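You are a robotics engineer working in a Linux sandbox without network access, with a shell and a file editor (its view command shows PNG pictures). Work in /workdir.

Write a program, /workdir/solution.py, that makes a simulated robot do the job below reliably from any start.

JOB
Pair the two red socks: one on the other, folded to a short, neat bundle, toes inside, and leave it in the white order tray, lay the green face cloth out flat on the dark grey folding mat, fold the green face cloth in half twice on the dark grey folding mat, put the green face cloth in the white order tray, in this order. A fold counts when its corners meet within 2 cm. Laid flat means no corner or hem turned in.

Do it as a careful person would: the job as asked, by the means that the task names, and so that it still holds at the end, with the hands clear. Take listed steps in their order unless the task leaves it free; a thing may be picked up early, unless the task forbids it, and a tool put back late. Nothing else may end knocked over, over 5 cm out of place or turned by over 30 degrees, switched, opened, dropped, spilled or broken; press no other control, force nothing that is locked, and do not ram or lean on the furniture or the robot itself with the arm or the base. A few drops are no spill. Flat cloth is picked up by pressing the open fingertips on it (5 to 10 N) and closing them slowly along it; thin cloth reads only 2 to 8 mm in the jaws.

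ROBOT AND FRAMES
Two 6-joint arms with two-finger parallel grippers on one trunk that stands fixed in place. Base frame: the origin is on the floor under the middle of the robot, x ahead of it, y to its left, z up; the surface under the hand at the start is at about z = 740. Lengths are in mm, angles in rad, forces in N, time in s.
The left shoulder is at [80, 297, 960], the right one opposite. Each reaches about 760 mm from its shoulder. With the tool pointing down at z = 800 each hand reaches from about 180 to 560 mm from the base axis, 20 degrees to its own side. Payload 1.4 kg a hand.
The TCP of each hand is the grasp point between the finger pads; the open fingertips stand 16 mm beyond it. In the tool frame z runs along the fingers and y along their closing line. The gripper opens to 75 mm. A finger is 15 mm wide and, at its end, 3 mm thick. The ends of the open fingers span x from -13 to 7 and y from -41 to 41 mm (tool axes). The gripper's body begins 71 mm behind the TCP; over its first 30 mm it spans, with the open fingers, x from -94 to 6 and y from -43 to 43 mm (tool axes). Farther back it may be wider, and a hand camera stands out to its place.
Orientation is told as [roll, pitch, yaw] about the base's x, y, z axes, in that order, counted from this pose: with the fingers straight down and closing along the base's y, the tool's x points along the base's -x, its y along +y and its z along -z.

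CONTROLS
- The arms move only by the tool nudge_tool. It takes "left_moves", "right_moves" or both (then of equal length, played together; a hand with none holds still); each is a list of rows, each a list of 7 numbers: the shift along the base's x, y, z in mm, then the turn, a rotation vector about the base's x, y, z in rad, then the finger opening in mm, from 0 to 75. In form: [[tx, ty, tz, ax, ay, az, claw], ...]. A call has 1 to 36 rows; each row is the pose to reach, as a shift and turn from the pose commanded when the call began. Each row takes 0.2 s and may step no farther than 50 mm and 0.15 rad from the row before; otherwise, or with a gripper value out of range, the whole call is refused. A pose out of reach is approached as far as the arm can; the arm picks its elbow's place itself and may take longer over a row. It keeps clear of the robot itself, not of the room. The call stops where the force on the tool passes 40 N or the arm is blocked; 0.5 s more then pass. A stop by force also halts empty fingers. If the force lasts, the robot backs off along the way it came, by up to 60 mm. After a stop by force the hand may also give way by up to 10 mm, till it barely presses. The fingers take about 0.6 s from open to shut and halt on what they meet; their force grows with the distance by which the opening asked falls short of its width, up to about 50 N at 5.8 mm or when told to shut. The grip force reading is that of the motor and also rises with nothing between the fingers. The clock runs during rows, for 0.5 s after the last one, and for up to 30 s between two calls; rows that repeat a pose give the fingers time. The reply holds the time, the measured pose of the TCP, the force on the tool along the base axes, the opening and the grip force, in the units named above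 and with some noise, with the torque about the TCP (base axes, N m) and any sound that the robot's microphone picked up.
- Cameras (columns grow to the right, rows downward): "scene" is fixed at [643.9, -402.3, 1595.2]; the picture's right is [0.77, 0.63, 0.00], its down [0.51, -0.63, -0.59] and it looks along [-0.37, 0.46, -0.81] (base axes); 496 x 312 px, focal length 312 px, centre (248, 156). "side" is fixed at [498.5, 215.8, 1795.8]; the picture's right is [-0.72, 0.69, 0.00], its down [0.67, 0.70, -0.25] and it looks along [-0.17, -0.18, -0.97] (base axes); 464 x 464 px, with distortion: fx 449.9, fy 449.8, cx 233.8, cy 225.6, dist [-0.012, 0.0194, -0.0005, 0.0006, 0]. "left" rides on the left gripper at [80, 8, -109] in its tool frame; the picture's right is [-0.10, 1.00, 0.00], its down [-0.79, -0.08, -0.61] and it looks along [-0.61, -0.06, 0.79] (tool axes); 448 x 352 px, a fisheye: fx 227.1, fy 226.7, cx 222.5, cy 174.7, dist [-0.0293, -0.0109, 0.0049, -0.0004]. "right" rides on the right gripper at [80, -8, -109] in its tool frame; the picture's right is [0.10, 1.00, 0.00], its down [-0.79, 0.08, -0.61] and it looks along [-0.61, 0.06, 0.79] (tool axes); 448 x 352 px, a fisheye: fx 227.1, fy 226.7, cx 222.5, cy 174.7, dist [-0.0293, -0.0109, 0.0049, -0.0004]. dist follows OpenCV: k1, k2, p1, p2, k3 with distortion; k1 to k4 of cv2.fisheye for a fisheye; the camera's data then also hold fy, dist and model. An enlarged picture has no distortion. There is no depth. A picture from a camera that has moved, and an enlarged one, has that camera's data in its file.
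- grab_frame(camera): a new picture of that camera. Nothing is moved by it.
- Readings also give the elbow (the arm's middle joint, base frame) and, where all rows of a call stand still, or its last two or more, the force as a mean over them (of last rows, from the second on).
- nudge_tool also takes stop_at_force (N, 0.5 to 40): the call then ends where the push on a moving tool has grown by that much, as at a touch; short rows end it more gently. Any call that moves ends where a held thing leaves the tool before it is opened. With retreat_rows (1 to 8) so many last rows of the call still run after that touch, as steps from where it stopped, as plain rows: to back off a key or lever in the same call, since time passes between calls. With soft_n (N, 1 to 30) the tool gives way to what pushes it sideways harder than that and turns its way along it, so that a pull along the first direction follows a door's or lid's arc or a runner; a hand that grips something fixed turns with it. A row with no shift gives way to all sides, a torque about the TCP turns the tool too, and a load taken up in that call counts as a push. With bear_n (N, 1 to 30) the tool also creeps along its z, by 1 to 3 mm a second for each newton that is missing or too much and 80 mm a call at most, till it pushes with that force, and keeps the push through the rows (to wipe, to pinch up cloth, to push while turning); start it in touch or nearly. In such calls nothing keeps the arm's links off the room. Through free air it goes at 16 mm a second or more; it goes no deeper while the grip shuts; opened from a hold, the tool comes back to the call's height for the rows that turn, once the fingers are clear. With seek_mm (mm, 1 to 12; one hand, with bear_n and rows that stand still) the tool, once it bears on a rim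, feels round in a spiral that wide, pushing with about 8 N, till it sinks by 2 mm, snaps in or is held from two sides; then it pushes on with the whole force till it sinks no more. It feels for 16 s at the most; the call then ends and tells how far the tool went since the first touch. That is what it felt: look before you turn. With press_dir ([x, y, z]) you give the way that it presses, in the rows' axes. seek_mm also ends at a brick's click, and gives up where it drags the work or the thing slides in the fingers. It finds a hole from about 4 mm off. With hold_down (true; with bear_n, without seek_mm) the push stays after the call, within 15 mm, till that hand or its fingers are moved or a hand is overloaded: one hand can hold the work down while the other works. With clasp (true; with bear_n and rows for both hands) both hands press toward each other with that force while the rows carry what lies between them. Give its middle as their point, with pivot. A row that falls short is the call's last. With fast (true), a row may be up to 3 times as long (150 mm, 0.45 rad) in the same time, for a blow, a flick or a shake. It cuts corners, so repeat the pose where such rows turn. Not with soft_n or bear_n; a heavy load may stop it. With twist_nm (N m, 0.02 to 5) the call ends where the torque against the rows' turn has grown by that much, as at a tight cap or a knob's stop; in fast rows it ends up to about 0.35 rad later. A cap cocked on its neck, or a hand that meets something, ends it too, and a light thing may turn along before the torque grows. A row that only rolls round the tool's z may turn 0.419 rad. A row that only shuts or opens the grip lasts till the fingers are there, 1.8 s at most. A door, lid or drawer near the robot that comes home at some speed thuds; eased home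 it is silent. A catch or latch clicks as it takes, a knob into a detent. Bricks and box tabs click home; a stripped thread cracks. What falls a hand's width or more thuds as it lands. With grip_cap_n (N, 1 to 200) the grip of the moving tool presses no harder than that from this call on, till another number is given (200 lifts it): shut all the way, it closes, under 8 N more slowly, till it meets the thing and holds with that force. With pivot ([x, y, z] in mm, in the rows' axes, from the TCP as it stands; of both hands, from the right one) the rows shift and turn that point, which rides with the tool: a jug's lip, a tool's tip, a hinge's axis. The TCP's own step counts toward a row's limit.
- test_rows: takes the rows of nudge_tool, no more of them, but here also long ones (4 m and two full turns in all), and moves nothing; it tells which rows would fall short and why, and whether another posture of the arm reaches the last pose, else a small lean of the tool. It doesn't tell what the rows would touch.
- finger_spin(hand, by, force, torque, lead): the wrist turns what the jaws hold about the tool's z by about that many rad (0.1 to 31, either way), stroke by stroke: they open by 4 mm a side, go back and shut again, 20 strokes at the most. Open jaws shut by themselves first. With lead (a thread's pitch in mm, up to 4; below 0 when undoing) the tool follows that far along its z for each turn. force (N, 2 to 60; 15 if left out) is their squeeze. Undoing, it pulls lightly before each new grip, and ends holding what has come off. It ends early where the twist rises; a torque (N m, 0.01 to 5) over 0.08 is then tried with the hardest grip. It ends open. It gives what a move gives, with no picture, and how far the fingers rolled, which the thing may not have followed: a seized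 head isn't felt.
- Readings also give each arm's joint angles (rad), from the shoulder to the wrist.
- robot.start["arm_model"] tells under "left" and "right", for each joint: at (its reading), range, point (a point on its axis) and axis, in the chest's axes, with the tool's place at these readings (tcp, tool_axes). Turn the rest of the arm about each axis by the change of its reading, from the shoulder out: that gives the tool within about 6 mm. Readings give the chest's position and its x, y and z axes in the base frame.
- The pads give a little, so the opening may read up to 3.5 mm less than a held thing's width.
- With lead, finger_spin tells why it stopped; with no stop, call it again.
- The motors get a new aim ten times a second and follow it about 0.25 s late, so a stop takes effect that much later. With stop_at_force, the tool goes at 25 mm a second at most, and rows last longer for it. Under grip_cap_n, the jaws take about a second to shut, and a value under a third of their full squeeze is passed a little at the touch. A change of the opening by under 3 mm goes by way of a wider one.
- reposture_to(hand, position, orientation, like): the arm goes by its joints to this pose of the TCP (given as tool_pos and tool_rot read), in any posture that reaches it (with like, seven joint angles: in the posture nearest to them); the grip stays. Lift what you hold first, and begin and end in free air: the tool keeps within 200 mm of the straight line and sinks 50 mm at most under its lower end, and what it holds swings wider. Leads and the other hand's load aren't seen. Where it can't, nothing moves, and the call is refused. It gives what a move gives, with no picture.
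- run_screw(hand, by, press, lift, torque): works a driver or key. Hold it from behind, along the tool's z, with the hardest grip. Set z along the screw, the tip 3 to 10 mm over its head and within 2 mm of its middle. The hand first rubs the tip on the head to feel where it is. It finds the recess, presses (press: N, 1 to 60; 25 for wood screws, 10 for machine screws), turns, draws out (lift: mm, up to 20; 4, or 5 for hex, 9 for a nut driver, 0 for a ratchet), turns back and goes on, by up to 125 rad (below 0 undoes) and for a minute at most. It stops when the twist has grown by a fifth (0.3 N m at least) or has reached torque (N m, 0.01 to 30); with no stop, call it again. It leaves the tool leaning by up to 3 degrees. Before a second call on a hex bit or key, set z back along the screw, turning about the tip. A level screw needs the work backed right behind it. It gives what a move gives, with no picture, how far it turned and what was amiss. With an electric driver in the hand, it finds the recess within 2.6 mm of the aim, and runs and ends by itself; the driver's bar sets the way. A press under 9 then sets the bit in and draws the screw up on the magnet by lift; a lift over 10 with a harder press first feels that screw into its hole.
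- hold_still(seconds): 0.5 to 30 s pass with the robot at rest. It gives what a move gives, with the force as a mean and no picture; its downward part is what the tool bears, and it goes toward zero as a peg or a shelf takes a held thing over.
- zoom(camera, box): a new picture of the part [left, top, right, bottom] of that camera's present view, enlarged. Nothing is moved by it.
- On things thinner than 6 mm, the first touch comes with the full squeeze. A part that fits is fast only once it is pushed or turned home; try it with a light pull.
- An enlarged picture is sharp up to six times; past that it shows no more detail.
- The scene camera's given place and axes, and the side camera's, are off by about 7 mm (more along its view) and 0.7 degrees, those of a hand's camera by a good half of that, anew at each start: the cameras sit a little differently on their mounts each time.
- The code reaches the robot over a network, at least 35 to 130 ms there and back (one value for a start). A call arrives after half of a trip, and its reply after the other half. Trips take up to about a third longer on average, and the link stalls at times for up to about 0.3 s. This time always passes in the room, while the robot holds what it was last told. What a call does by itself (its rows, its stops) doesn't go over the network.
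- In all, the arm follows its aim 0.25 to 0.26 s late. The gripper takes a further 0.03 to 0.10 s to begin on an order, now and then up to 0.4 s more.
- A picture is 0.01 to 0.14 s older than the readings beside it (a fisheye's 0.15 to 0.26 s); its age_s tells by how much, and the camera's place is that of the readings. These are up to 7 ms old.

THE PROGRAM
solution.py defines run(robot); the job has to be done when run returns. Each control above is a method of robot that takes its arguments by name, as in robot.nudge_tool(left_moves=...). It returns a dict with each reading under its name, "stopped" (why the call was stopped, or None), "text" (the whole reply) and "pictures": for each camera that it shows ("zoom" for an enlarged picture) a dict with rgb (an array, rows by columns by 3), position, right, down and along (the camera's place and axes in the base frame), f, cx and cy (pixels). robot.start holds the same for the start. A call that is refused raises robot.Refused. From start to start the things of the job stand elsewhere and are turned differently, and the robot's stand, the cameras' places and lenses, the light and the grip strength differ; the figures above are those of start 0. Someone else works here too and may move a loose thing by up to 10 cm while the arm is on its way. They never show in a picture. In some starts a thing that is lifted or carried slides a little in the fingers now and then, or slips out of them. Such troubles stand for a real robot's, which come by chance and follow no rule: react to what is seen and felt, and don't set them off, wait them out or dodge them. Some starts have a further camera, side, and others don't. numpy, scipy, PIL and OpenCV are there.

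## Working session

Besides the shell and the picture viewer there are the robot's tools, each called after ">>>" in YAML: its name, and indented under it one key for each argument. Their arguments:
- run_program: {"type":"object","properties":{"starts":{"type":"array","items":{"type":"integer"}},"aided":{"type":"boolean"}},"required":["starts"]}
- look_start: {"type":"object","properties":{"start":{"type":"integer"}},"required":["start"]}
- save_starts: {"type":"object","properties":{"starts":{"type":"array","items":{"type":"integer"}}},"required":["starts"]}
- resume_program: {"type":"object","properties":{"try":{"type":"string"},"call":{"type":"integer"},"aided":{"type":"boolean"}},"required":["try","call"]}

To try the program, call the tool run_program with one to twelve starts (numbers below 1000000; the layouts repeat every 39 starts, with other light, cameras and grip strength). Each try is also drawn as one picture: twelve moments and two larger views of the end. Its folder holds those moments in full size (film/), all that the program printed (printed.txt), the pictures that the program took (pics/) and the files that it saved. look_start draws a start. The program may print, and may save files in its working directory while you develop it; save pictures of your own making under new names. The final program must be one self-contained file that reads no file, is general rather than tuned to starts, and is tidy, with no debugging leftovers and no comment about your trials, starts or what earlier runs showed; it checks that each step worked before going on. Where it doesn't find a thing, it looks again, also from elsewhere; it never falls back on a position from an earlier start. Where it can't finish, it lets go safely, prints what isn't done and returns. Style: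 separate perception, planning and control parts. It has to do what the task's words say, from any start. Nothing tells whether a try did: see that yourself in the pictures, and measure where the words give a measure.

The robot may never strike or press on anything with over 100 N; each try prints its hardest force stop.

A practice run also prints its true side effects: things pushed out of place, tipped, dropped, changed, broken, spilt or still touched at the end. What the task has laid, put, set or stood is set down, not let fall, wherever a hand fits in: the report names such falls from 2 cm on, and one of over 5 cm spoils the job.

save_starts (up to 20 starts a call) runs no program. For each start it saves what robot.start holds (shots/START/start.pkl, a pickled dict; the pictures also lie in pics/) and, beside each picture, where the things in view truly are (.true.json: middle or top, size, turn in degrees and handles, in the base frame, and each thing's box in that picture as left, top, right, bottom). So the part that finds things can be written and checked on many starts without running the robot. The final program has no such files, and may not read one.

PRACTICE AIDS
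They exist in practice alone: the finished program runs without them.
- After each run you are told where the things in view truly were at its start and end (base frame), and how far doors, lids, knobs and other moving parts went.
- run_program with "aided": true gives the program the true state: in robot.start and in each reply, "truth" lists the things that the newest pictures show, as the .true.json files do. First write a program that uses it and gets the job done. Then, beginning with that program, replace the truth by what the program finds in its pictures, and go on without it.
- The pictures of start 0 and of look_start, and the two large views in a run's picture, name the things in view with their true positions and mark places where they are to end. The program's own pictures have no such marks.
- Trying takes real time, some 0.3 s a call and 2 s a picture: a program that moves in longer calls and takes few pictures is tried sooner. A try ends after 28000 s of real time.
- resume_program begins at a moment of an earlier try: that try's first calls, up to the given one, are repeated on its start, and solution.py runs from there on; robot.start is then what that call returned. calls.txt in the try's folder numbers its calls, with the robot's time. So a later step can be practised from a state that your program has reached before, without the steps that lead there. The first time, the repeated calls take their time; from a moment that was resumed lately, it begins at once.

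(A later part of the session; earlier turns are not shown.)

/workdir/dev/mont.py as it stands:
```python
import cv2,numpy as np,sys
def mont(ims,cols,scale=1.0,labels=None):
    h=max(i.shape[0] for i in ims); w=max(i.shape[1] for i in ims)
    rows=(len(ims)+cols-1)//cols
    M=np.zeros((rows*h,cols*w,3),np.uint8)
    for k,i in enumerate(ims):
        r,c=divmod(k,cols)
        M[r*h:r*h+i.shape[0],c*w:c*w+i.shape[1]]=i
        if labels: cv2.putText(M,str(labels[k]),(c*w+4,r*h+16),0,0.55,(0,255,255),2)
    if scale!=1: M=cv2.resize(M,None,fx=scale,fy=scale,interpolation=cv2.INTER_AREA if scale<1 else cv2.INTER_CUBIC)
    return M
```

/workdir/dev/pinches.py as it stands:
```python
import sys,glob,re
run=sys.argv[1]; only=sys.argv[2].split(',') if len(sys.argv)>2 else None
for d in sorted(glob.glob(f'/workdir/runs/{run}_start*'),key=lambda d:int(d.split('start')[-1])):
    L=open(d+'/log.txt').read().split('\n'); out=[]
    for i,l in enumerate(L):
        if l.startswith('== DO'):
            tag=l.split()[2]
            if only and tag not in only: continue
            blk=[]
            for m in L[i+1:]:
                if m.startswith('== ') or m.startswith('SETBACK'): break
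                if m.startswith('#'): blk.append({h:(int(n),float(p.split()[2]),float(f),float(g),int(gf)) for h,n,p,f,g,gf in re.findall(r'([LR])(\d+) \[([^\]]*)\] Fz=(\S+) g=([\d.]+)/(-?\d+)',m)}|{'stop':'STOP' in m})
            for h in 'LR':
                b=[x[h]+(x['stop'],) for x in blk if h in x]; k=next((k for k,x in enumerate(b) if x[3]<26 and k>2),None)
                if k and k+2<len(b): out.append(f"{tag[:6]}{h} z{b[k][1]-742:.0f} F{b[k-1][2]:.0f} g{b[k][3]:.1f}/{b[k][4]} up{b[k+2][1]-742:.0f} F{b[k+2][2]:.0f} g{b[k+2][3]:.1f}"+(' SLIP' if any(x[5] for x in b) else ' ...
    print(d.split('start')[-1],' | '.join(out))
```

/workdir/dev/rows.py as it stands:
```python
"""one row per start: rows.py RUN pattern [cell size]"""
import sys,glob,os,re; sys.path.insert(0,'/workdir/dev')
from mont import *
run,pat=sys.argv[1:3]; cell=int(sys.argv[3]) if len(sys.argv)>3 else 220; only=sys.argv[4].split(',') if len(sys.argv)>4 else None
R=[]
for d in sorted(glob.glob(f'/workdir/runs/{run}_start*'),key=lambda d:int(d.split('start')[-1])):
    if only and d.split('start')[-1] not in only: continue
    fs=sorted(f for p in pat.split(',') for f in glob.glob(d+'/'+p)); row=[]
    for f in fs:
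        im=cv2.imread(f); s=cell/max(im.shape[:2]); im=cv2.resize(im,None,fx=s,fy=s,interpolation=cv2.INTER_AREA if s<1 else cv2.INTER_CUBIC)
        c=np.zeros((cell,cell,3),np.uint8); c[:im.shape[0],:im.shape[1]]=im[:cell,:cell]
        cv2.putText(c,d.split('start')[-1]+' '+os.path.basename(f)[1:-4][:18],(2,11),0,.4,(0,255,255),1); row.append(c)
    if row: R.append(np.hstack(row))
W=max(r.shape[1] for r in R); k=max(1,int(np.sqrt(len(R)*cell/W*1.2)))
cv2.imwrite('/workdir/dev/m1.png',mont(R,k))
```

>>> run_program:
  starts: [0,4,11,8,10,2,5,1,7,6,12,9]

```text
start 0: the program ran to its end; ended at 111 s after 75 calls; force stops 0; side effects: none; picture: runs/021_start0/film.png
truly, at the start (base frame, mm): white order tray top [390.0, 399.0, 745.0], turned 97.0 degrees; red sock middle [287.0, 130.0, 746.0]; red sock middle [437.0, 110.0, 746.0]; green face cloth middle [373.0, -164.0, 760.0]; dark grey folding mat top [350.0, 130.0, 742.0], turned 90.0 degrees; white order tray middle [390.0, 399.0, 761.0], turned -83.0 degrees; brown folding box lid flap middle [330.0, -357.0, 741.0], turned to 0.0 degrees (shut 90.0, open 0.0)
truly, at the end (base frame, mm): white order tray top [390.0, 399.0, 745.0], turned 97.0 degrees; red sock middle [471.0, 412.0, 760.0]; red sock middle [470.0, 422.0, 760.0]; green face cloth middle [373.0, -164.0, 760.0]; dark grey folding mat top [350.0, 130.0, 742.0], turned 90.0 degrees; brown folding box left back ear middle [217.0, -549.0, 741.0], turned to 0.0 degrees (shut 90.0, open 0.0); brown folding box left lid wing middle [228.0, -447.0, 741.0], turned to 0.0 degrees (shut 90.0, open 0.0); brown folding box back wall middle [330.0, -548.0, 741.0], turned to -0.0 degrees (shut 90.0, open 0.0); brown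 folding box lid middle [330.0, -450.0, 741.0], turned to 0.0 degrees (shut 90.0, open 0.0); white order tray middle [390.0, 399.0, 761.0], turned -83.0 degrees; brown folding box left side middle [217.0, -652.0, 741.0], turned to -0.0 degrees (shut 90.0, open 0.0); brown folding box lid flap middle [330.0, -357.0, 741.0], turned to 0.0 degrees (shut 90.0, open 0.0); brown folding box middle [330.0, -652.0, 741.0], turned 0.0 degrees; brown folding box right lid wing middle [432.0, -447.0, 741.0], turned to 0.0 degrees (shut 90.0, open 0.0); brown folding box right back ear middle [443.0, -549.0, 741.0], turned to 0.0 degrees (shut 90.0, open 0.0); brown folding box right side middle [443.0, -652.0, 741.0], turned to -0.0 degrees (shut 90.0, open 0.0)
truly, parts that move: brown folding box lid flap turns from 90 (shut) to 0 (open) degrees: 0 at the start, 0 to 0 on the way, 0 at the end; brown folding box left back ear turns from 90 (shut) to 0 (open) degrees: 0 at the start, 0 to 0 on the way, 0 at the end; brown folding box left lid wing turns from 90 (shut) to 0 (open) degrees: 0 at the start, 0 to 0 on the way, 0 at the end; brown folding box back wall turns from 90 (shut) to 0 (open) degrees: -0 at the start, -0 to -0 on the way, -0 at the end; brown folding box lid turns from 90 (shut) to 0 (open) degrees: 0 at the start, 0 to 0 on the way, 0 at the end; brown folding box left side turns from 90 (shut) to 0 (open) degrees: -0 at the start, -0 to -0 on the way, -0 at the end; brown folding box right lid wing turns from 90 (shut) to 0 (open) degrees: 0 at the start, 0 to 0 on the way, 0 at the end; brown folding box right back ear turns from 90 (shut) to 0 (open) degrees: 0 at the start, 0 to 0 on the way, 0 at the end
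108s stack toe cuff stow OK

start 4: the program ran to its end; ended at 114 s after 75 calls; force stops 0; side effects: none; picture: runs/021_start4/film.png
truly, at the start (base frame, mm): white order tray top [654.0, 323.0, 745.0], turned 85.0 degrees; red sock middle [337.0, 80.0, 746.0]; red sock middle [487.0, 60.0, 746.0]; green face cloth middle [345.0, -206.0, 758.0]; dark grey folding mat top [400.0, 80.0, 742.0], turned 90.0 degrees; brown folding box lid flap middle [380.0, -407.0, 741.0], turned to 0.0 degrees (shut 90.0, open 0.0); white order tray middle [654.0, 323.0, 761.0], turned -95.0 degrees; brown folding box left lid wing middle [278.0, -497.0, 741.0], turned to 0.0 degrees (shut 90.0, open 0.0)
truly, at the end (base frame, mm): white order tray top [654.0, 323.0, 745.0], turned 85.0 degrees; red sock middle [739.0, 306.0, 763.0]; red sock middle [732.0, 314.0, 761.0]; green face cloth middle [345.0, -206.0, 758.0]; dark grey folding mat top [400.0, 80.0, 742.0], turned 90.0 degrees; brown folding box left lid wing middle [278.0, -497.0, 741.0], turned to 0.0 degrees (shut 90.0, open 0.0); brown folding box left back ear middle [267.0, -599.0, 741.0], turned to 0.0 degrees (shut 90.0, open 0.0); brown folding box lid middle [380.0, -500.0, 741.0], turned to 0.0 degrees (shut 90.0, open 0.0); brown folding box lid flap middle [380.0, -407.0, 741.0], turned to 0.0 degrees (shut 90.0, open 0.0); brown folding box back wall middle [380.0, -598.0, 741.0], turned to -0.0 degrees (shut 90.0, open 0.0); brown folding box left side middle [267.0, -702.0, 741.0], turned to -0.0 degrees (shut 90.0, open 0.0); brown folding box right lid wing middle [482.0, -497.0, 741.0], turned to 0.0 degrees (shut 90.0, open 0.0); brown folding box middle [380.0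, -702.0, 741.0], turned 0.0 degrees; brown folding box right back ear middle [493.0, -599.0, 741.0], turned to 0.0 degrees (shut 90.0, open 0.0); brown folding box right side middle [493.0, -702.0, 741.0], turned to -0.0 degrees (shut 90.0, open 0.0); brown folding box left front ear middle [267.0, -804.0, 741.0], turned to -0.0 degrees (shut 90.0, open 0.0)
truly, parts that move: brown folding box lid flap turns from 90 (shut) to 0 (open) degrees: 0 at the start, 0 to 0 on the way, 0 at the end; brown folding box left lid wing turns from 90 (shut) to 0 (open) degrees: 0 at the start, 0 to 0 on the way, 0 at the end; brown folding box left back ear turns from 90 (shut) to 0 (open) degrees: 0 at the start, 0 to 0 on the way, 0 at the end; brown folding box lid turns from 90 (shut) to 0 (open) degrees: 0 at the start, 0 to 0 on the way, 0 at the end; brown folding box back wall turns from 90 (shut) to 0 (open) degrees: -0 at the start, -0 to -0 on the way, -0 at the end; brown folding box left side turns from 90 (shut) to 0 (open) degrees: -0 at the start, -0 to -0 on the way, -0 at the end; brown folding box right lid wing turns from 90 (shut) to 0 (open) degrees: 0 at the start, 0 to 0 on the way, 0 at the end; brown folding box right back ear turns from 90 (shut) to 0 (open) degrees: 0 at the start, 0 to 0 on the way, 0 at the end
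112s stack toe cuff stow OK

start 11: the program ran to its end; ended at 108 s after 75 calls; force stops 0; side effects: none; picture: runs/021_start11/film.png
truly, at the start (base frame, mm): white order tray top [559.0, 441.0, 744.0], turned -89.0 degrees; red sock middle [387.0, 130.0, 746.0]; red sock middle [537.0, 110.0, 746.0]; green face cloth middle [458.0, -149.0, 759.0]; dark grey folding mat top [450.0, 130.0, 742.0], turned 90.0 degrees; white order tray middle [559.0, 441.0, 760.0], turned 91.0 degrees; brown folding box lid flap middle [430.0, -357.0, 741.0], turned to 0.0 degrees (shut 90.0, open 0.0)
truly, at the end (base frame, mm): white order tray top [559.0, 441.0, 744.0], turned -89.0 degrees; red sock middle [654.0, 426.0, 757.0]; red sock middle [686.0, 439.0, 762.0]; green face cloth middle [458.0, -149.0, 759.0]; dark grey folding mat top [450.0, 130.0, 742.0], turned 90.0 degrees; brown folding box left back ear middle [317.0, -549.0, 741.0], turned to 0.0 degrees (shut 90.0, open 0.0); brown folding box left lid wing middle [328.0, -447.0, 741.0], turned to 0.0 degrees (shut 90.0, open 0.0); brown folding box left side middle [317.0, -652.0, 741.0], turned to -0.0 degrees (shut 90.0, open 0.0); brown folding box back wall middle [430.0, -548.0, 741.0], turned to -0.0 degrees (shut 90.0, open 0.0); brown folding box lid middle [430.0, -450.0, 741.0], turned to 0.0 degrees (shut 90.0, open 0.0); brown folding box lid flap middle [430.0, -357.0, 741.0], turned to 0.0 degrees (shut 90.0, open 0.0); brown folding box middle [430.0, -652.0, 741.0], turned 0.0 degrees; brown folding box left front ear middle [317.0, -754.0, 741.0], turned to -0.0 degrees (shut 90.0, open 0.0); brown folding box right lid wing middle [532.0, -447.0, 741.0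], turned to 0.0 degrees (shut 90.0, open 0.0); brown folding box right back ear middle [543.0, -549.0, 741.0], turned to 0.0 degrees (shut 90.0, open 0.0); white order tray middle [559.0, 441.0, 760.0], turned 91.0 degrees
truly, parts that move: brown folding box lid flap turns from 90 (shut) to 0 (open) degrees: 0 at the start, 0 to 0 on the way, 0 at the end; brown folding box left back ear turns from 90 (shut) to 0 (open) degrees: 0 at the start, 0 to 0 on the way, 0 at the end; brown folding box left lid wing turns from 90 (shut) to 0 (open) degrees: 0 at the start, 0 to 0 on the way, 0 at the end; brown folding box left side turns from 90 (shut) to 0 (open) degrees: -0 at the start, -0 to -0 on the way, -0 at the end; brown folding box back wall turns from 90 (shut) to 0 (open) degrees: -0 at the start, -0 to -0 on the way, -0 at the end; brown folding box lid turns from 90 (shut) to 0 (open) degrees: 0 at the start, 0 to 0 on the way, 0 at the end; brown folding box right lid wing turns from 90 (shut) to 0 (open) degrees: 0 at the start, 0 to 0 on the way, 0 at the end; brown folding box right back ear turns from 90 (shut) to 0 (open) degrees: 0 at the start, 0 to 0 on the way, 0 at the end
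106s stack toe cuff stow OK

start 8: the program ran to its end; ended at 119 s after 75 calls; force stops 0; side effects: none; picture: runs/021_start8/film.png
truly, at the start (base frame, mm): white order tray top [500.0, 265.0, 744.0], turned 90.0 degrees; red sock middle [437.0, -20.0, 746.0]; red sock middle [587.0, -40.0, 746.0]; green face cloth middle [505.0, -295.0, 759.0]; dark grey folding mat top [500.0, -20.0, 742.0], turned 90.0 degrees; white order tray middle [500.0, 265.0, 760.0], turned -90.0 degrees
truly, at the end (base frame, mm): white order tray top [500.0, 265.0, 744.0], turned 90.0 degrees; red sock middle [579.0, 238.0, 769.0]; red sock middle [585.0, 239.0, 774.0]; green face cloth middle [505.0, -295.0, 759.0]; dark grey folding mat top [500.0, -20.0, 742.0], turned 90.0 degrees; brown folding box left lid wing middle [378.0, -597.0, 741.0], turned to 0.0 degrees (shut 90.0, open 0.0); brown folding box lid flap middle [480.0, -507.0, 741.0], turned to 0.0 degrees (shut 90.0, open 0.0); brown folding box left back ear middle [367.0, -699.0, 741.0], turned to 0.0 degrees (shut 90.0, open 0.0); brown folding box lid middle [480.0, -600.0, 741.0], turned to 0.0 degrees (shut 90.0, open 0.0); brown folding box back wall middle [480.0, -698.0, 741.0], turned to -0.0 degrees (shut 90.0, open 0.0); brown folding box left side middle [367.0, -802.0, 741.0], turned to -0.0 degrees (shut 90.0, open 0.0); white order tray middle [500.0, 265.0, 760.0], turned -90.0 degrees; blue t-shirt middle [554.0, 670.0, 742.0]; brown folding box right lid wing middle [582.0, -597.0, 741.0], turned to 0.0 degrees (shut 90.0, open 0.0); brown folding box middle [480.0, -802.0, 741.0], turned 0.0 degrees; brown folding box right back ear middle [593.0, -699.0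, 741.0], turned to 0.0 degrees (shut 90.0, open 0.0)
truly, parts that move: brown folding box left lid wing turns from 90 (shut) to 0 (open) degrees: 0 at the start, 0 to 0 on the way, 0 at the end; brown folding box lid flap turns from 90 (shut) to 0 (open) degrees: 0 at the start, 0 to 0 on the way, 0 at the end; brown folding box left back ear turns from 90 (shut) to 0 (open) degrees: 0 at the start, 0 to 0 on the way, 0 at the end; brown folding box lid turns from 90 (shut) to 0 (open) degrees: 0 at the start, 0 to 0 on the way, 0 at the end; brown folding box back wall turns from 90 (shut) to 0 (open) degrees: -0 at the start, -0 to -0 on the way, -0 at the end; brown folding box left side turns from 90 (shut) to 0 (open) degrees: -0 at the start, -0 to -0 on the way, -0 at the end; brown folding box right lid wing turns from 90 (shut) to 0 (open) degrees: 0 at the start, 0 to 0 on the way, 0 at the end; brown folding box right back ear turns from 90 (shut) to 0 (open) degrees: 0 at the start, 0 to 0 on the way, 0 at the end
116s stack toe cuff stow OK

start 10: the program ran to its end; ended at 106 s after 73 calls; force stops 0; side effects: none; picture: runs/021_start10/film.png
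truly, at the start (base frame, mm): white order tray top [450.0, 265.0, 744.0], turned 90.0 degrees; red sock middle [387.0, -20.0, 746.0]; red sock middle [537.0, -40.0, 746.0]; green face cloth middle [469.0, -304.0, 759.0]; dark grey folding mat top [450.0, -20.0, 742.0], turned 90.0 degrees; white order tray middle [450.0, 265.0, 760.0], turned -90.0 degrees
truly, at the end (base frame, mm): white order tray top [450.0, 265.0, 744.0], turned 90.0 degrees; red sock middle [537.0, 258.0, 758.0]; red sock middle [532.0, 255.0, 758.0]; green face cloth middle [469.0, -304.0, 759.0]; dark grey folding mat top [450.0, -20.0, 742.0], turned 90.0 degrees; brown folding box left lid wing middle [328.0, -597.0, 741.0], turned to 0.0 degrees (shut 90.0, open 0.0); brown folding box lid flap middle [430.0, -507.0, 741.0], turned to 0.0 degrees (shut 90.0, open 0.0); brown folding box lid middle [430.0, -600.0, 741.0], turned to 0.0 degrees (shut 90.0, open 0.0); brown folding box left back ear middle [317.0, -699.0, 741.0], turned to 0.0 degrees (shut 90.0, open 0.0); brown folding box back wall middle [430.0, -698.0, 741.0], turned to -0.0 degrees (shut 90.0, open 0.0); brown folding box right lid wing middle [532.0, -597.0, 741.0], turned to 0.0 degrees (shut 90.0, open 0.0); blue t-shirt middle [504.0, 670.0, 742.0]; white order tray middle [450.0, 265.0, 760.0], turned -90.0 degrees; brown folding box left side middle [317.0, -802.0, 741.0], turned to -0.0 degrees (shut 90.0, open 0.0); brown folding box right back ear middle [543.0, -699.0, 741.0], turned to 0.0 degrees (shut 90.0, open 0.0); brown folding box middle [430.0, -802.0, 741.0], turned 0.0 degrees
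truly, parts that move: brown folding box left lid wing turns from 90 (shut) to 0 (open) degrees: 0 at the start, 0 to 0 on the way, 0 at the end; brown folding box lid flap turns from 90 (shut) to 0 (open) degrees: 0 at the start, 0 to 0 on the way, 0 at the end; brown folding box lid turns from 90 (shut) to 0 (open) degrees: 0 at the start, 0 to 0 on the way, 0 at the end; brown folding box left back ear turns from 90 (shut) to 0 (open) degrees: 0 at the start, 0 to 0 on the way, 0 at the end; brown folding box back wall turns from 90 (shut) to 0 (open) degrees: -0 at the start, -0 to -0 on the way, -0 at the end; brown folding box right lid wing turns from 90 (shut) to 0 (open) degrees: 0 at the start, 0 to 0 on the way, 0 at the end; brown folding box left side turns from 90 (shut) to 0 (open) degrees: -0 at the start, -0 to -0 on the way, -0 at the end; brown folding box right back ear turns from 90 (shut) to 0 (open) degrees: 0 at the start, 0 to 0 on the way, 0 at the end
104s stack toe cuff stow OK

start 2: the program ran to its end; ended at 107 s after 73 calls; force stops 0; side effects: none; picture: runs/021_start2/film.png
truly, at the start (base frame, mm): white order tray top [450.0, 265.0, 744.0], turned 90.0 degrees; red sock middle [387.0, -20.0, 746.0]; red sock middle [537.0, -40.0, 746.0]; green face cloth middle [414.0, -303.0, 760.0]; dark grey folding mat top [450.0, -20.0, 742.0], turned 90.0 degrees; white order tray middle [450.0, 265.0, 760.0], turned -90.0 degrees; brown folding box lid flap middle [430.0, -507.0, 741.0], turned to 0.0 degrees (shut 90.0, open 0.0)
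truly, at the end (base frame, mm): white order tray top [450.0, 265.0, 744.0], turned 90.0 degrees; red sock middle [538.0, 266.0, 757.0]; red sock middle [534.0, 263.0, 757.0]; green face cloth middle [414.0, -303.0, 760.0]; dark grey folding mat top [450.0, -20.0, 742.0], turned 90.0 degrees; brown folding box left lid wing middle [328.0, -597.0, 741.0], turned to 0.0 degrees (shut 90.0, open 0.0); brown folding box lid flap middle [430.0, -507.0, 741.0], turned to 0.0 degrees (shut 90.0, open 0.0); brown folding box lid middle [430.0, -600.0, 741.0], turned to 0.0 degrees (shut 90.0, open 0.0); brown folding box left back ear middle [317.0, -699.0, 741.0], turned to 0.0 degrees (shut 90.0, open 0.0); brown folding box back wall middle [430.0, -698.0, 741.0], turned to -0.0 degrees (shut 90.0, open 0.0); brown folding box right lid wing middle [532.0, -597.0, 741.0], turned to 0.0 degrees (shut 90.0, open 0.0); blue t-shirt middle [504.0, 670.0, 742.0]; white order tray middle [450.0, 265.0, 760.0], turned -90.0 degrees; brown folding box left side middle [317.0, -802.0, 741.0], turned to -0.0 degrees (shut 90.0, open 0.0); brown folding box right back ear middle [543.0, -699.0, 741.0], turned to 0.0 degrees (shut 90.0, open 0.0); brown folding box middle [430.0, -802.0, 741.0], turned 0.0 degrees
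truly, parts that move: brown folding box lid flap turns from 90 (shut) to 0 (open) degrees: 0 at the start, 0 to 0 on the way, 0 at the end; brown folding box left lid wing turns from 90 (shut) to 0 (open) degrees: 0 at the start, 0 to 0 on the way, 0 at the end; brown folding box lid turns from 90 (shut) to 0 (open) degrees: 0 at the start, 0 to 0 on the way, 0 at the end; brown folding box left back ear turns from 90 (shut) to 0 (open) degrees: 0 at the start, 0 to 0 on the way, 0 at the end; brown folding box back wall turns from 90 (shut) to 0 (open) degrees: -0 at the start, -0 to -0 on the way, -0 at the end; brown folding box right lid wing turns from 90 (shut) to 0 (open) degrees: 0 at the start, 0 to 0 on the way, 0 at the end; brown folding box left side turns from 90 (shut) to 0 (open) degrees: -0 at the start, -0 to -0 on the way, -0 at the end; brown folding box right back ear turns from 90 (shut) to 0 (open) degrees: 0 at the start, 0 to 0 on the way, 0 at the end
104s stack toe cuff stow OK

start 5: the program ran to its end; ended at 105 s after 73 calls; force stops 0; side effects: none; picture: runs/021_start5/film.png
truly, at the start (base frame, mm): white order tray top [564.0, 317.0, 744.0], turned -87.0 degrees; red sock middle [437.0, 30.0, 746.0]; red sock middle [587.0, 10.0, 746.0]; green face cloth middle [471.0, -257.0, 759.0]; dark grey folding mat top [500.0, 30.0, 742.0], turned 90.0 degrees; white order tray middle [564.0, 317.0, 760.0], turned 93.0 degrees
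truly, at the end (base frame, mm): white order tray top [564.0, 317.0, 744.0], turned -87.0 degrees; red sock middle [672.0, 340.0, 759.0]; red sock middle [671.0, 334.0, 758.0]; green face cloth middle [471.0, -257.0, 759.0]; dark grey folding mat top [500.0, 30.0, 742.0], turned 90.0 degrees; brown folding box left lid wing middle [378.0, -547.0, 741.0], turned to 0.0 degrees (shut 90.0, open 0.0); brown folding box left back ear middle [367.0, -649.0, 741.0], turned to 0.0 degrees (shut 90.0, open 0.0); brown folding box lid flap middle [480.0, -457.0, 741.0], turned to 0.0 degrees (shut 90.0, open 0.0); brown folding box lid middle [480.0, -550.0, 741.0], turned to 0.0 degrees (shut 90.0, open 0.0); brown folding box back wall middle [480.0, -648.0, 741.0], turned to -0.0 degrees (shut 90.0, open 0.0); brown folding box left side middle [367.0, -752.0, 741.0], turned to -0.0 degrees (shut 90.0, open 0.0); brown folding box right lid wing middle [582.0, -547.0, 741.0], turned to 0.0 degrees (shut 90.0, open 0.0); brown folding box middle [480.0, -752.0, 741.0], turned 0.0 degrees; white order tray middle [564.0, 317.0, 760.0], turned 93.0 degrees; blue t-shirt middle [554.0, 720.0, 742.0]; brown folding box right back ear middle [593.0, -649.0, 741.0], turned to 0.0 degrees (shut 90.0, open 0.0)
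truly, parts that move: brown folding box left lid wing turns from 90 (shut) to 0 (open) degrees: 0 at the start, 0 to 0 on the way, 0 at the end; brown folding box left back ear turns from 90 (shut) to 0 (open) degrees: 0 at the start, 0 to 0 on the way, 0 at the end; brown folding box lid flap turns from 90 (shut) to 0 (open) degrees: 0 at the start, 0 to 0 on the way, 0 at the end; brown folding box lid turns from 90 (shut) to 0 (open) degrees: 0 at the start, 0 to 0 on the way, 0 at the end; brown folding box back wall turns from 90 (shut) to 0 (open) degrees: -0 at the start, -0 to -0 on the way, -0 at the end; brown folding box left side turns from 90 (shut) to 0 (open) degrees: -0 at the start, -0 to -0 on the way, -0 at the end; brown folding box right lid wing turns from 90 (shut) to 0 (open) degrees: 0 at the start, 0 to 0 on the way, 0 at the end; brown folding box right back ear turns from 90 (shut) to 0 (open) degrees: 0 at the start, 0 to 0 on the way, 0 at the end
102s stack toe cuff stow OK

start 1: the program ran to its end; ended at 106 s after 73 calls; force stops 0; side effects: none; picture: runs/021_start1/film.png
truly, at the start (base frame, mm): white order tray top [500.0, 215.0, 744.0], turned 90.0 degrees; red sock middle [437.0, -70.0, 746.0]; red sock middle [587.0, -90.0, 746.0]; green face cloth middle [549.0, -364.0, 757.0]; dark grey folding mat top [500.0, -70.0, 742.0], turned 90.0 degrees; white order tray middle [500.0, 215.0, 760.0], turned -90.0 degrees; brown folding box lid flap middle [480.0, -557.0, 741.0], turned to 0.0 degrees (shut 90.0, open 0.0)
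truly, at the end (base frame, mm): white order tray top [500.0, 215.0, 744.0], turned 90.0 degrees; red sock middle [593.0, 216.0, 757.0]; red sock middle [589.0, 213.0, 756.0]; green face cloth middle [549.0, -364.0, 757.0]; dark grey folding mat top [500.0, -70.0, 742.0], turned 90.0 degrees; brown folding box left lid wing middle [378.0, -647.0, 741.0], turned to 0.0 degrees (shut 90.0, open 0.0); brown folding box lid flap middle [480.0, -557.0, 741.0], turned to 0.0 degrees (shut 90.0, open 0.0); brown folding box lid middle [480.0, -650.0, 741.0], turned to 0.0 degrees (shut 90.0, open 0.0); brown folding box left back ear middle [367.0, -749.0, 741.0], turned to 0.0 degrees (shut 90.0, open 0.0); blue t-shirt middle [554.0, 620.0, 742.0]; brown folding box back wall middle [480.0, -748.0, 741.0], turned to -0.0 degrees (shut 90.0, open 0.0); brown folding box right lid wing middle [582.0, -647.0, 741.0], turned to 0.0 degrees (shut 90.0, open 0.0); brown folding box left side middle [367.0, -852.0, 741.0], turned to -0.0 degrees (shut 90.0, open 0.0); white order tray middle [500.0, 215.0, 760.0], turned -90.0 degrees
truly, parts that move: brown folding box lid flap turns from 90 (shut) to 0 (open) degrees: 0 at the start, 0 to 0 on the way, 0 at the end; brown folding box left lid wing turns from 90 (shut) to 0 (open) degrees: 0 at the start, 0 to 0 on the way, 0 at the end; brown folding box lid turns from 90 (shut) to 0 (open) degrees: 0 at the start, 0 to 0 on the way, 0 at the end; brown folding box left back ear turns from 90 (shut) to 0 (open) degrees: 0 at the start, 0 to 0 on the way, 0 at the end; brown folding box back wall turns from 90 (shut) to 0 (open) degrees: -0 at the start, -0 to -0 on the way, -0 at the end; brown folding box right lid wing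 turns from 90 (shut) to 0 (open) degrees: 0 at the start, 0 to 0 on the way, 0 at the end; brown folding box left side turns from 90 (shut) to 0 (open) degrees: -0 at the start, -0 to -0 on the way, -0 at the end
104s stack toe cuff stow OK

start 7: the program ran to its end; ended at 110 s after 75 calls; force stops 0; side effects: none; picture: runs/021_start7/film.png
truly, at the start (base frame, mm): white order tray top [350.0, 365.0, 744.0], turned 90.0 degrees; red sock middle [287.0, 80.0, 746.0]; red sock middle [437.0, 60.0, 746.0]; green face cloth middle [331.0, -201.0, 759.0]; dark grey folding mat top [350.0, 80.0, 742.0], turned 90.0 degrees; white order tray middle [350.0, 365.0, 760.0], turned -90.0 degrees; brown folding box lid flap middle [330.0, -407.0, 741.0], turned to 0.0 degrees (shut 90.0, open 0.0)
truly, at the end (base frame, mm): white order tray top [350.0, 365.0, 744.0], turned 90.0 degrees; red sock middle [441.0, 373.0, 760.0]; red sock middle [434.0, 369.0, 757.0]; green face cloth middle [331.0, -201.0, 759.0]; dark grey folding mat top [350.0, 80.0, 742.0], turned 90.0 degrees; brown folding box left lid wing middle [228.0, -497.0, 741.0], turned to 0.0 degrees (shut 90.0, open 0.0); brown folding box lid middle [330.0, -500.0, 741.0], turned to 0.0 degrees (shut 90.0, open 0.0); brown folding box left back ear middle [217.0, -599.0, 741.0], turned to 0.0 degrees (shut 90.0, open 0.0); brown folding box lid flap middle [330.0, -407.0, 741.0], turned to 0.0 degrees (shut 90.0, open 0.0); brown folding box back wall middle [330.0, -598.0, 741.0], turned to -0.0 degrees (shut 90.0, open 0.0); white order tray middle [350.0, 365.0, 760.0], turned -90.0 degrees; brown folding box right lid wing middle [432.0, -497.0, 741.0], turned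 to 0.0 degrees (shut 90.0, open 0.0); brown folding box left side middle [217.0, -702.0, 741.0], turned to -0.0 degrees (shut 90.0, open 0.0); brown folding box right back ear middle [443.0, -599.0, 741.0], turned to 0.0 degrees (shut 90.0, open 0.0); brown folding box middle [330.0, -702.0, 741.0], turned 0.0 degrees; brown folding box right side middle [443.0, -702.0, 741.0], turned to -0.0 degrees (shut 90.0, open 0.0)
truly, parts that move: brown folding box lid flap turns from 90 (shut) to 0 (open) degrees: 0 at the start, 0 to 0 on the way, 0 at the end; brown folding box left lid wing turns from 90 (shut) to 0 (open) degrees: 0 at the start, 0 to 0 on the way, 0 at the end; brown folding box lid turns from 90 (shut) to 0 (open) degrees: 0 at the start, 0 to 0 on the way, 0 at the end; brown folding box left back ear turns from 90 (shut) to 0 (open) degrees: 0 at the start, 0 to 0 on the way, 0 at the end; brown folding box back wall turns from 90 (shut) to 0 (open) degrees: -0 at the start, -0 to -0 on the way, -0 at the end; brown folding box right lid wing turns from 90 (shut) to 0 (open) degrees: 0 at the start, 0 to 0 on the way, 0 at the end; brown folding box right back ear turns from 90 (shut) to 0 (open) degrees: 0 at the start, 0 to 0 on the way, 0 at the end; brown folding box left side turns from 90 (shut) to 0 (open) degrees: -0 at the start, -0 to -0 on the way, -0 at the end
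108s stack toe cuff stow OK

start 6: the program ran to its end; ended at 114 s after 75 calls; force stops 0; side effects: none; picture: runs/021_start6/film.png
truly, at the start (base frame, mm): white order tray top [450.0, 365.0, 744.0], turned 90.0 degrees; red sock middle [387.0, 80.0, 746.0]; red sock middle [576.0, 54.0, 746.0]; green face cloth middle [474.0, -202.0, 758.0]; dark grey folding mat top [450.0, 80.0, 742.0], turned 90.0 degrees; white order tray middle [450.0, 365.0, 760.0], turned -90.0 degrees; brown folding box lid flap middle [430.0, -407.0, 741.0], turned to 0.0 degrees (shut 90.0, open 0.0)
truly, at the end (base frame, mm): white order tray top [450.0, 365.0, 744.0], turned 90.0 degrees; red sock middle [545.0, 372.0, 757.0]; red sock middle [541.0, 342.0, 761.0]; green face cloth middle [474.0, -202.0, 758.0]; dark grey folding mat top [450.0, 80.0, 742.0], turned 90.0 degrees; brown folding box left lid wing middle [328.0, -497.0, 741.0], turned to 0.0 degrees (shut 90.0, open 0.0); brown folding box left back ear middle [317.0, -599.0, 741.0], turned to 0.0 degrees (shut 90.0, open 0.0); brown folding box lid middle [430.0, -500.0, 741.0], turned to 0.0 degrees (shut 90.0, open 0.0); brown folding box lid flap middle [430.0, -407.0, 741.0], turned to 0.0 degrees (shut 90.0, open 0.0); brown folding box back wall middle [430.0, -598.0, 741.0], turned to -0.0 degrees (shut 90.0, open 0.0); white order tray middle [450.0, 365.0, 760.0], turned -90.0 degrees; brown folding box left side middle [317.0, -702.0, 741.0], turned to -0.0 degrees (shut 90.0, open 0.0); brown folding box middle [430.0, -702.0, 741.0], turned 0.0 degrees; brown folding box right lid wing middle [532.0, -497.0, 741.0], turned to 0.0 degrees (shut 90.0, open 0.0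); brown folding box right back ear middle [543.0, -599.0, 741.0], turned to 0.0 degrees (shut 90.0, open 0.0); brown folding box left front ear middle [317.0, -804.0, 741.0], turned to -0.0 degrees (shut 90.0, open 0.0)
truly, parts that move: brown folding box lid flap turns from 90 (shut) to 0 (open) degrees: 0 at the start, 0 to 0 on the way, 0 at the end; brown folding box left lid wing turns from 90 (shut) to 0 (open) degrees: 0 at the start, 0 to 0 on the way, 0 at the end; brown folding box left back ear turns from 90 (shut) to 0 (open) degrees: 0 at the start, 0 to 0 on the way, 0 at the end; brown folding box lid turns from 90 (shut) to 0 (open) degrees: 0 at the start, 0 to 0 on the way, 0 at the end; brown folding box back wall turns from 90 (shut) to 0 (open) degrees: -0 at the start, -0 to -0 on the way, -0 at the end; brown folding box left side turns from 90 (shut) to 0 (open) degrees: -0 at the start, -0 to -0 on the way, -0 at the end; brown folding box right lid wing turns from 90 (shut) to 0 (open) degrees: 0 at the start, 0 to 0 on the way, 0 at the end; brown folding box right back ear turns from 90 (shut) to 0 (open) degrees: 0 at the start, 0 to 0 on the way, 0 at the end
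111s stack toe cuff stow OK

start 12: the program ran to its end; ended at 111 s after 75 calls; force stops 0; side effects: none; picture: runs/021_start12/film.png
truly, at the start (base frame, mm): white order tray top [500.0, 415.0, 744.0], turned 90.0 degrees; red sock middle [437.0, 130.0, 746.0]; red sock middle [587.0, 110.0, 746.0]; green face cloth middle [494.0, -138.0, 759.0]; dark grey folding mat top [500.0, 130.0, 742.0], turned 90.0 degrees; white order tray middle [500.0, 415.0, 760.0], turned -90.0 degrees
truly, at the end (base frame, mm): white order tray top [500.0, 415.0, 744.0], turned 90.0 degrees; red sock middle [590.0, 422.0, 756.0]; red sock middle [592.0, 418.0, 756.0]; green face cloth middle [494.0, -138.0, 759.0]; dark grey folding mat top [500.0, 130.0, 742.0], turned 90.0 degrees; brown folding box left back ear middle [367.0, -549.0, 741.0], turned to 0.0 degrees (shut 90.0, open 0.0); brown folding box left lid wing middle [378.0, -447.0, 741.0], turned to 0.0 degrees (shut 90.0, open 0.0); brown folding box left side middle [367.0, -652.0, 741.0], turned to -0.0 degrees (shut 90.0, open 0.0); brown folding box lid middle [480.0, -450.0, 741.0], turned to 0.0 degrees (shut 90.0, open 0.0); brown folding box back wall middle [480.0, -548.0, 741.0], turned to -0.0 degrees (shut 90.0, open 0.0); white order tray middle [500.0, 415.0, 760.0], turned -90.0 degrees; brown folding box lid flap middle [480.0, -357.0, 741.0], turned to 0.0 degrees (shut 90.0, open 0.0); brown folding box middle [480.0, -652.0, 741.0], turned 0.0 degrees; brown folding box left front ear middle [367.0, -754.0, 741.0], turned to -0.0 degrees (shut 90.0, open 0.0); brown folding box right lid wing middle [582.0, -447.0, 741.0], turned to 0.0 degrees (shut 90.0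, open 0.0); brown folding box right back ear middle [593.0, -549.0, 741.0], turned to 0.0 degrees (shut 90.0, open 0.0)
truly, parts that move: brown folding box left back ear turns from 90 (shut) to 0 (open) degrees: 0 at the start, 0 to 0 on the way, 0 at the end; brown folding box left lid wing turns from 90 (shut) to 0 (open) degrees: 0 at the start, 0 to 0 on the way, 0 at the end; brown folding box left side turns from 90 (shut) to 0 (open) degrees: -0 at the start, -0 to -0 on the way, -0 at the end; brown folding box lid turns from 90 (shut) to 0 (open) degrees: 0 at the start, 0 to 0 on the way, 0 at the end; brown folding box back wall turns from 90 (shut) to 0 (open) degrees: -0 at the start, -0 to -0 on the way, -0 at the end; brown folding box lid flap turns from 90 (shut) to 0 (open) degrees: 0 at the start, 0 to 0 on the way, 0 at the end; brown folding box left front ear turns from 90 (shut) to 0 (open) degrees: -0 at the start, -0 to -0 on the way, -0 at the end; brown folding box right lid wing turns from 90 (shut) to 0 (open) degrees: 0 at the start, 0 to 0 on the way, 0 at the end
108s stack toe cuff stow OK

start 9: the program ran to its end; ended at 113 s after 75 calls; force stops 0; side effects: none; picture: runs/021_start9/film.png
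truly, at the start (base frame, mm): white order tray top [500.0, 365.0, 744.0], turned 90.0 degrees; red sock middle [437.0, 80.0, 746.0]; red sock middle [587.0, 60.0, 746.0]; green face cloth middle [456.0, -206.0, 759.0]; dark grey folding mat top [500.0, 80.0, 742.0], turned 90.0 degrees; white order tray middle [500.0, 365.0, 760.0], turned -90.0 degrees; brown folding box lid flap middle [480.0, -407.0, 741.0], turned to 0.0 degrees (shut 90.0, open 0.0)
truly, at the end (base frame, mm): white order tray top [500.0, 365.0, 744.0], turned 90.0 degrees; red sock middle [602.0, 379.0, 761.0]; red sock middle [605.0, 379.0, 761.0]; green face cloth middle [456.0, -206.0, 759.0]; dark grey folding mat top [500.0, 80.0, 742.0], turned 90.0 degrees; brown folding box left lid wing middle [378.0, -497.0, 741.0], turned to 0.0 degrees (shut 90.0, open 0.0); brown folding box left back ear middle [367.0, -599.0, 741.0], turned to 0.0 degrees (shut 90.0, open 0.0); brown folding box lid middle [480.0, -500.0, 741.0], turned to 0.0 degrees (shut 90.0, open 0.0); brown folding box left side middle [367.0, -702.0, 741.0], turned to -0.0 degrees (shut 90.0, open 0.0); brown folding box lid flap middle [480.0, -407.0, 741.0], turned to 0.0 degrees (shut 90.0, open 0.0); brown folding box back wall middle [480.0, -598.0, 741.0], turned to -0.0 degrees (shut 90.0, open 0.0); white order tray middle [500.0, 365.0, 760.0], turned -90.0 degrees; brown folding box middle [480.0, -702.0, 741.0], turned 0.0 degrees; brown folding box left front ear middle [367.0, -804.0, 741.0], turned to -0.0 degrees (shut 90.0, open 0.0); brown folding box right lid wing middle [582.0, -497.0, 741.0], turned to 0.0 degrees (shut 90.0, open 0.0); brown folding box right back ear middle [593.0, -599.0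, 741.0], turned to 0.0 degrees (shut 90.0, open 0.0)
truly, parts that move: brown folding box lid flap turns from 90 (shut) to 0 (open) degrees: 0 at the start, 0 to 0 on the way, 0 at the end; brown folding box left lid wing turns from 90 (shut) to 0 (open) degrees: 0 at the start, 0 to 0 on the way, 0 at the end; brown folding box left back ear turns from 90 (shut) to 0 (open) degrees: 0 at the start, 0 to 0 on the way, 0 at the end; brown folding box lid turns from 90 (shut) to 0 (open) degrees: 0 at the start, 0 to 0 on the way, 0 at the end; brown folding box left side turns from 90 (shut) to 0 (open) degrees: -0 at the start, -0 to -0 on the way, -0 at the end; brown folding box back wall turns from 90 (shut) to 0 (open) degrees: -0 at the start, -0 to -0 on the way, -0 at the end; brown folding box left front ear turns from 90 (shut) to 0 (open) degrees: -0 at the start, -0 to -0 on the way, -0 at the end; brown folding box right lid wing turns from 90 (shut) to 0 (open) degrees: 0 at the start, 0 to 0 on the way, 0 at the end
111s stack toe cuff stow OK
```

```bash
cd /workdir; python3 dev/pinches.py 021; python3 dev/rows.py 021 "s0[2-7]*.png" 170
```

```text
0 stackL z1 F8 g2.1/38 up45 F-2 g2.1 | stackR z3 F11 g2.8/24 up40 F-4 g2.8 | toeL z2 F8 g3.1/50 up12 F-2 g3.1 | cuffL z2 F8 g4.7/11 up33 F-2 g4.6 | stowL z7 F10 g7.6/42 up21 F-3 g7.3
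1 stackL z-1 F11 g1.7/41 up26 F-4 g1.7 | stackR z-1 F8 g1.9/32 up37 F-3 g2.1 | toeL z3 F11 g3.9/13 up20 F-1 g3.2 | cuffR z2 F9 g3.3/52 up30 F-2 g3.3 | stowL z7 F9 g6.2/40 up20 F-2 g5.8
2 stackL z-6 F9 g2.1/31 up48 F-0 g1.7 | stackR z-2 F6 g2.3/22 up37 F-2 g1.9 | toeL z-2 F8 g3.0/59 up22 F-2 g3.0 | cuffL z-3 F9 g3.0/60 up24 F-3 g3.0 | stowL z2 F7 g7.3/42 up22 F-2 g7.2
4 stackL z2 F12 g2.1/38 up43 F-3 g2.1 | stackR z3 F10 g2.7/14 up41 F-3 g1.9 | toeL z0 F8 g1.6/51 up11 F-4 g1.6 | cuffL z-1 F8 g3.4/16 up28 F-3 g3.0 | stowL z5 F9 g8.7/21 up19 F-2 g7.7
5 stackL z-1 F11 g2.1/52 up62 F0 g2.0 | stackR z-0 F8 g2.1/52 up38 F-2 g2.1 | toeL z1 F10 g4.0/13 up20 F-2 g3.1 | cuffL z-1 F8 g5.2/7 up20 F-3 g3.5 | stowL z5 F6 g8.3/11 up23 F-1 g5.9
6 stackL z-2 F10 g2.2/43 up60 F-1 g2.2 | stackR z-0 F10 g2.2/10 up36 F-2 g1.8 | toeL z-2 F8 g1.8/51 up25 F-1 g1.8 | cuffL z-1 F7 g3.6/17 up26 F-5 g3.3 | stowL z2 F10 g6.5/22 up23 F-3 g5.6
7 stackL z-1 F7 g2.6/42 up44 F-3 g2.6 | stackR z3 F10 g2.4/25 up41 F-3 g2.0 | toeL z-1 F9 g2.9/49 up18 F-2 g2.8 | cuffL z-1 F7 g4.8/7 up26 F-2 g3.6 | stowL z3 F8 g6.5/16 up21 F-3 g5.5
8 stackL z2 F9 g2.4/28 up28 F-3 g1.9 | stackR z-1 F10 g2.5/20 up36 F-2 g2.2 | toeL z2 F8 g2.6/54 up8 F-5 g2.3 | cuffL z0 F11 g3.2/47 up22 F-4 g3.4 | stowL z4 F9 g7.4/11 up13 F-5 g5.3
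9 stackL z-2 F11 g2.3/30 up62 F-1 g2.0 | stackR z-2 F10 g1.8/30 up31 F-3 g1.8 | toeL z-0 F7 g3.3/51 up22 F-1 g3.3 | cuffL z-2 F8 g4.8/5 up29 F-2 g3.4 | stowL z4 F7 g7.5/12 up19 F-3 g4.7
10 stackL z-2 F7 g2.0/39 up37 F-2 g2.0 | stackR z-3 F8 g2.2/28 up38 F-3 g2.2 | toeL z1 F9 g3.2/50 up11 F-0 g3.0 | cuffL z-1 F8 g4.2/9 up30 F-2 g4.1 | stowL z5 F8 g7.4/13 up21 F-3 g7.2
11 stackL z-2 F8 g2.5/39 up37 F-2 g2.5 | stackR z-0 F9 g1.9/57 up33 F-3 g1.9 | toeL z2 F8 g1.8/49 up25 F-1 g2.1 | cuffL z0 F7 g4.3/13 up29 F-2 g3.2 | stowL z5 F8 g2.8/57 up28 F-2 g2.8
12 stackL z0 F10 g2.1/41 up43 F-2 g2.1 | stackR z-0 F12 g2.0/54 up45 F-0 g2.0 | toeL z3 F9 g3.0/24 up16 F-3 g2.8 | cuffL z1 F8 g4.6/9 up28 F-3 g3.4 | stowL z7 F8 g7.5/20 up20 F-3 g6.7
```

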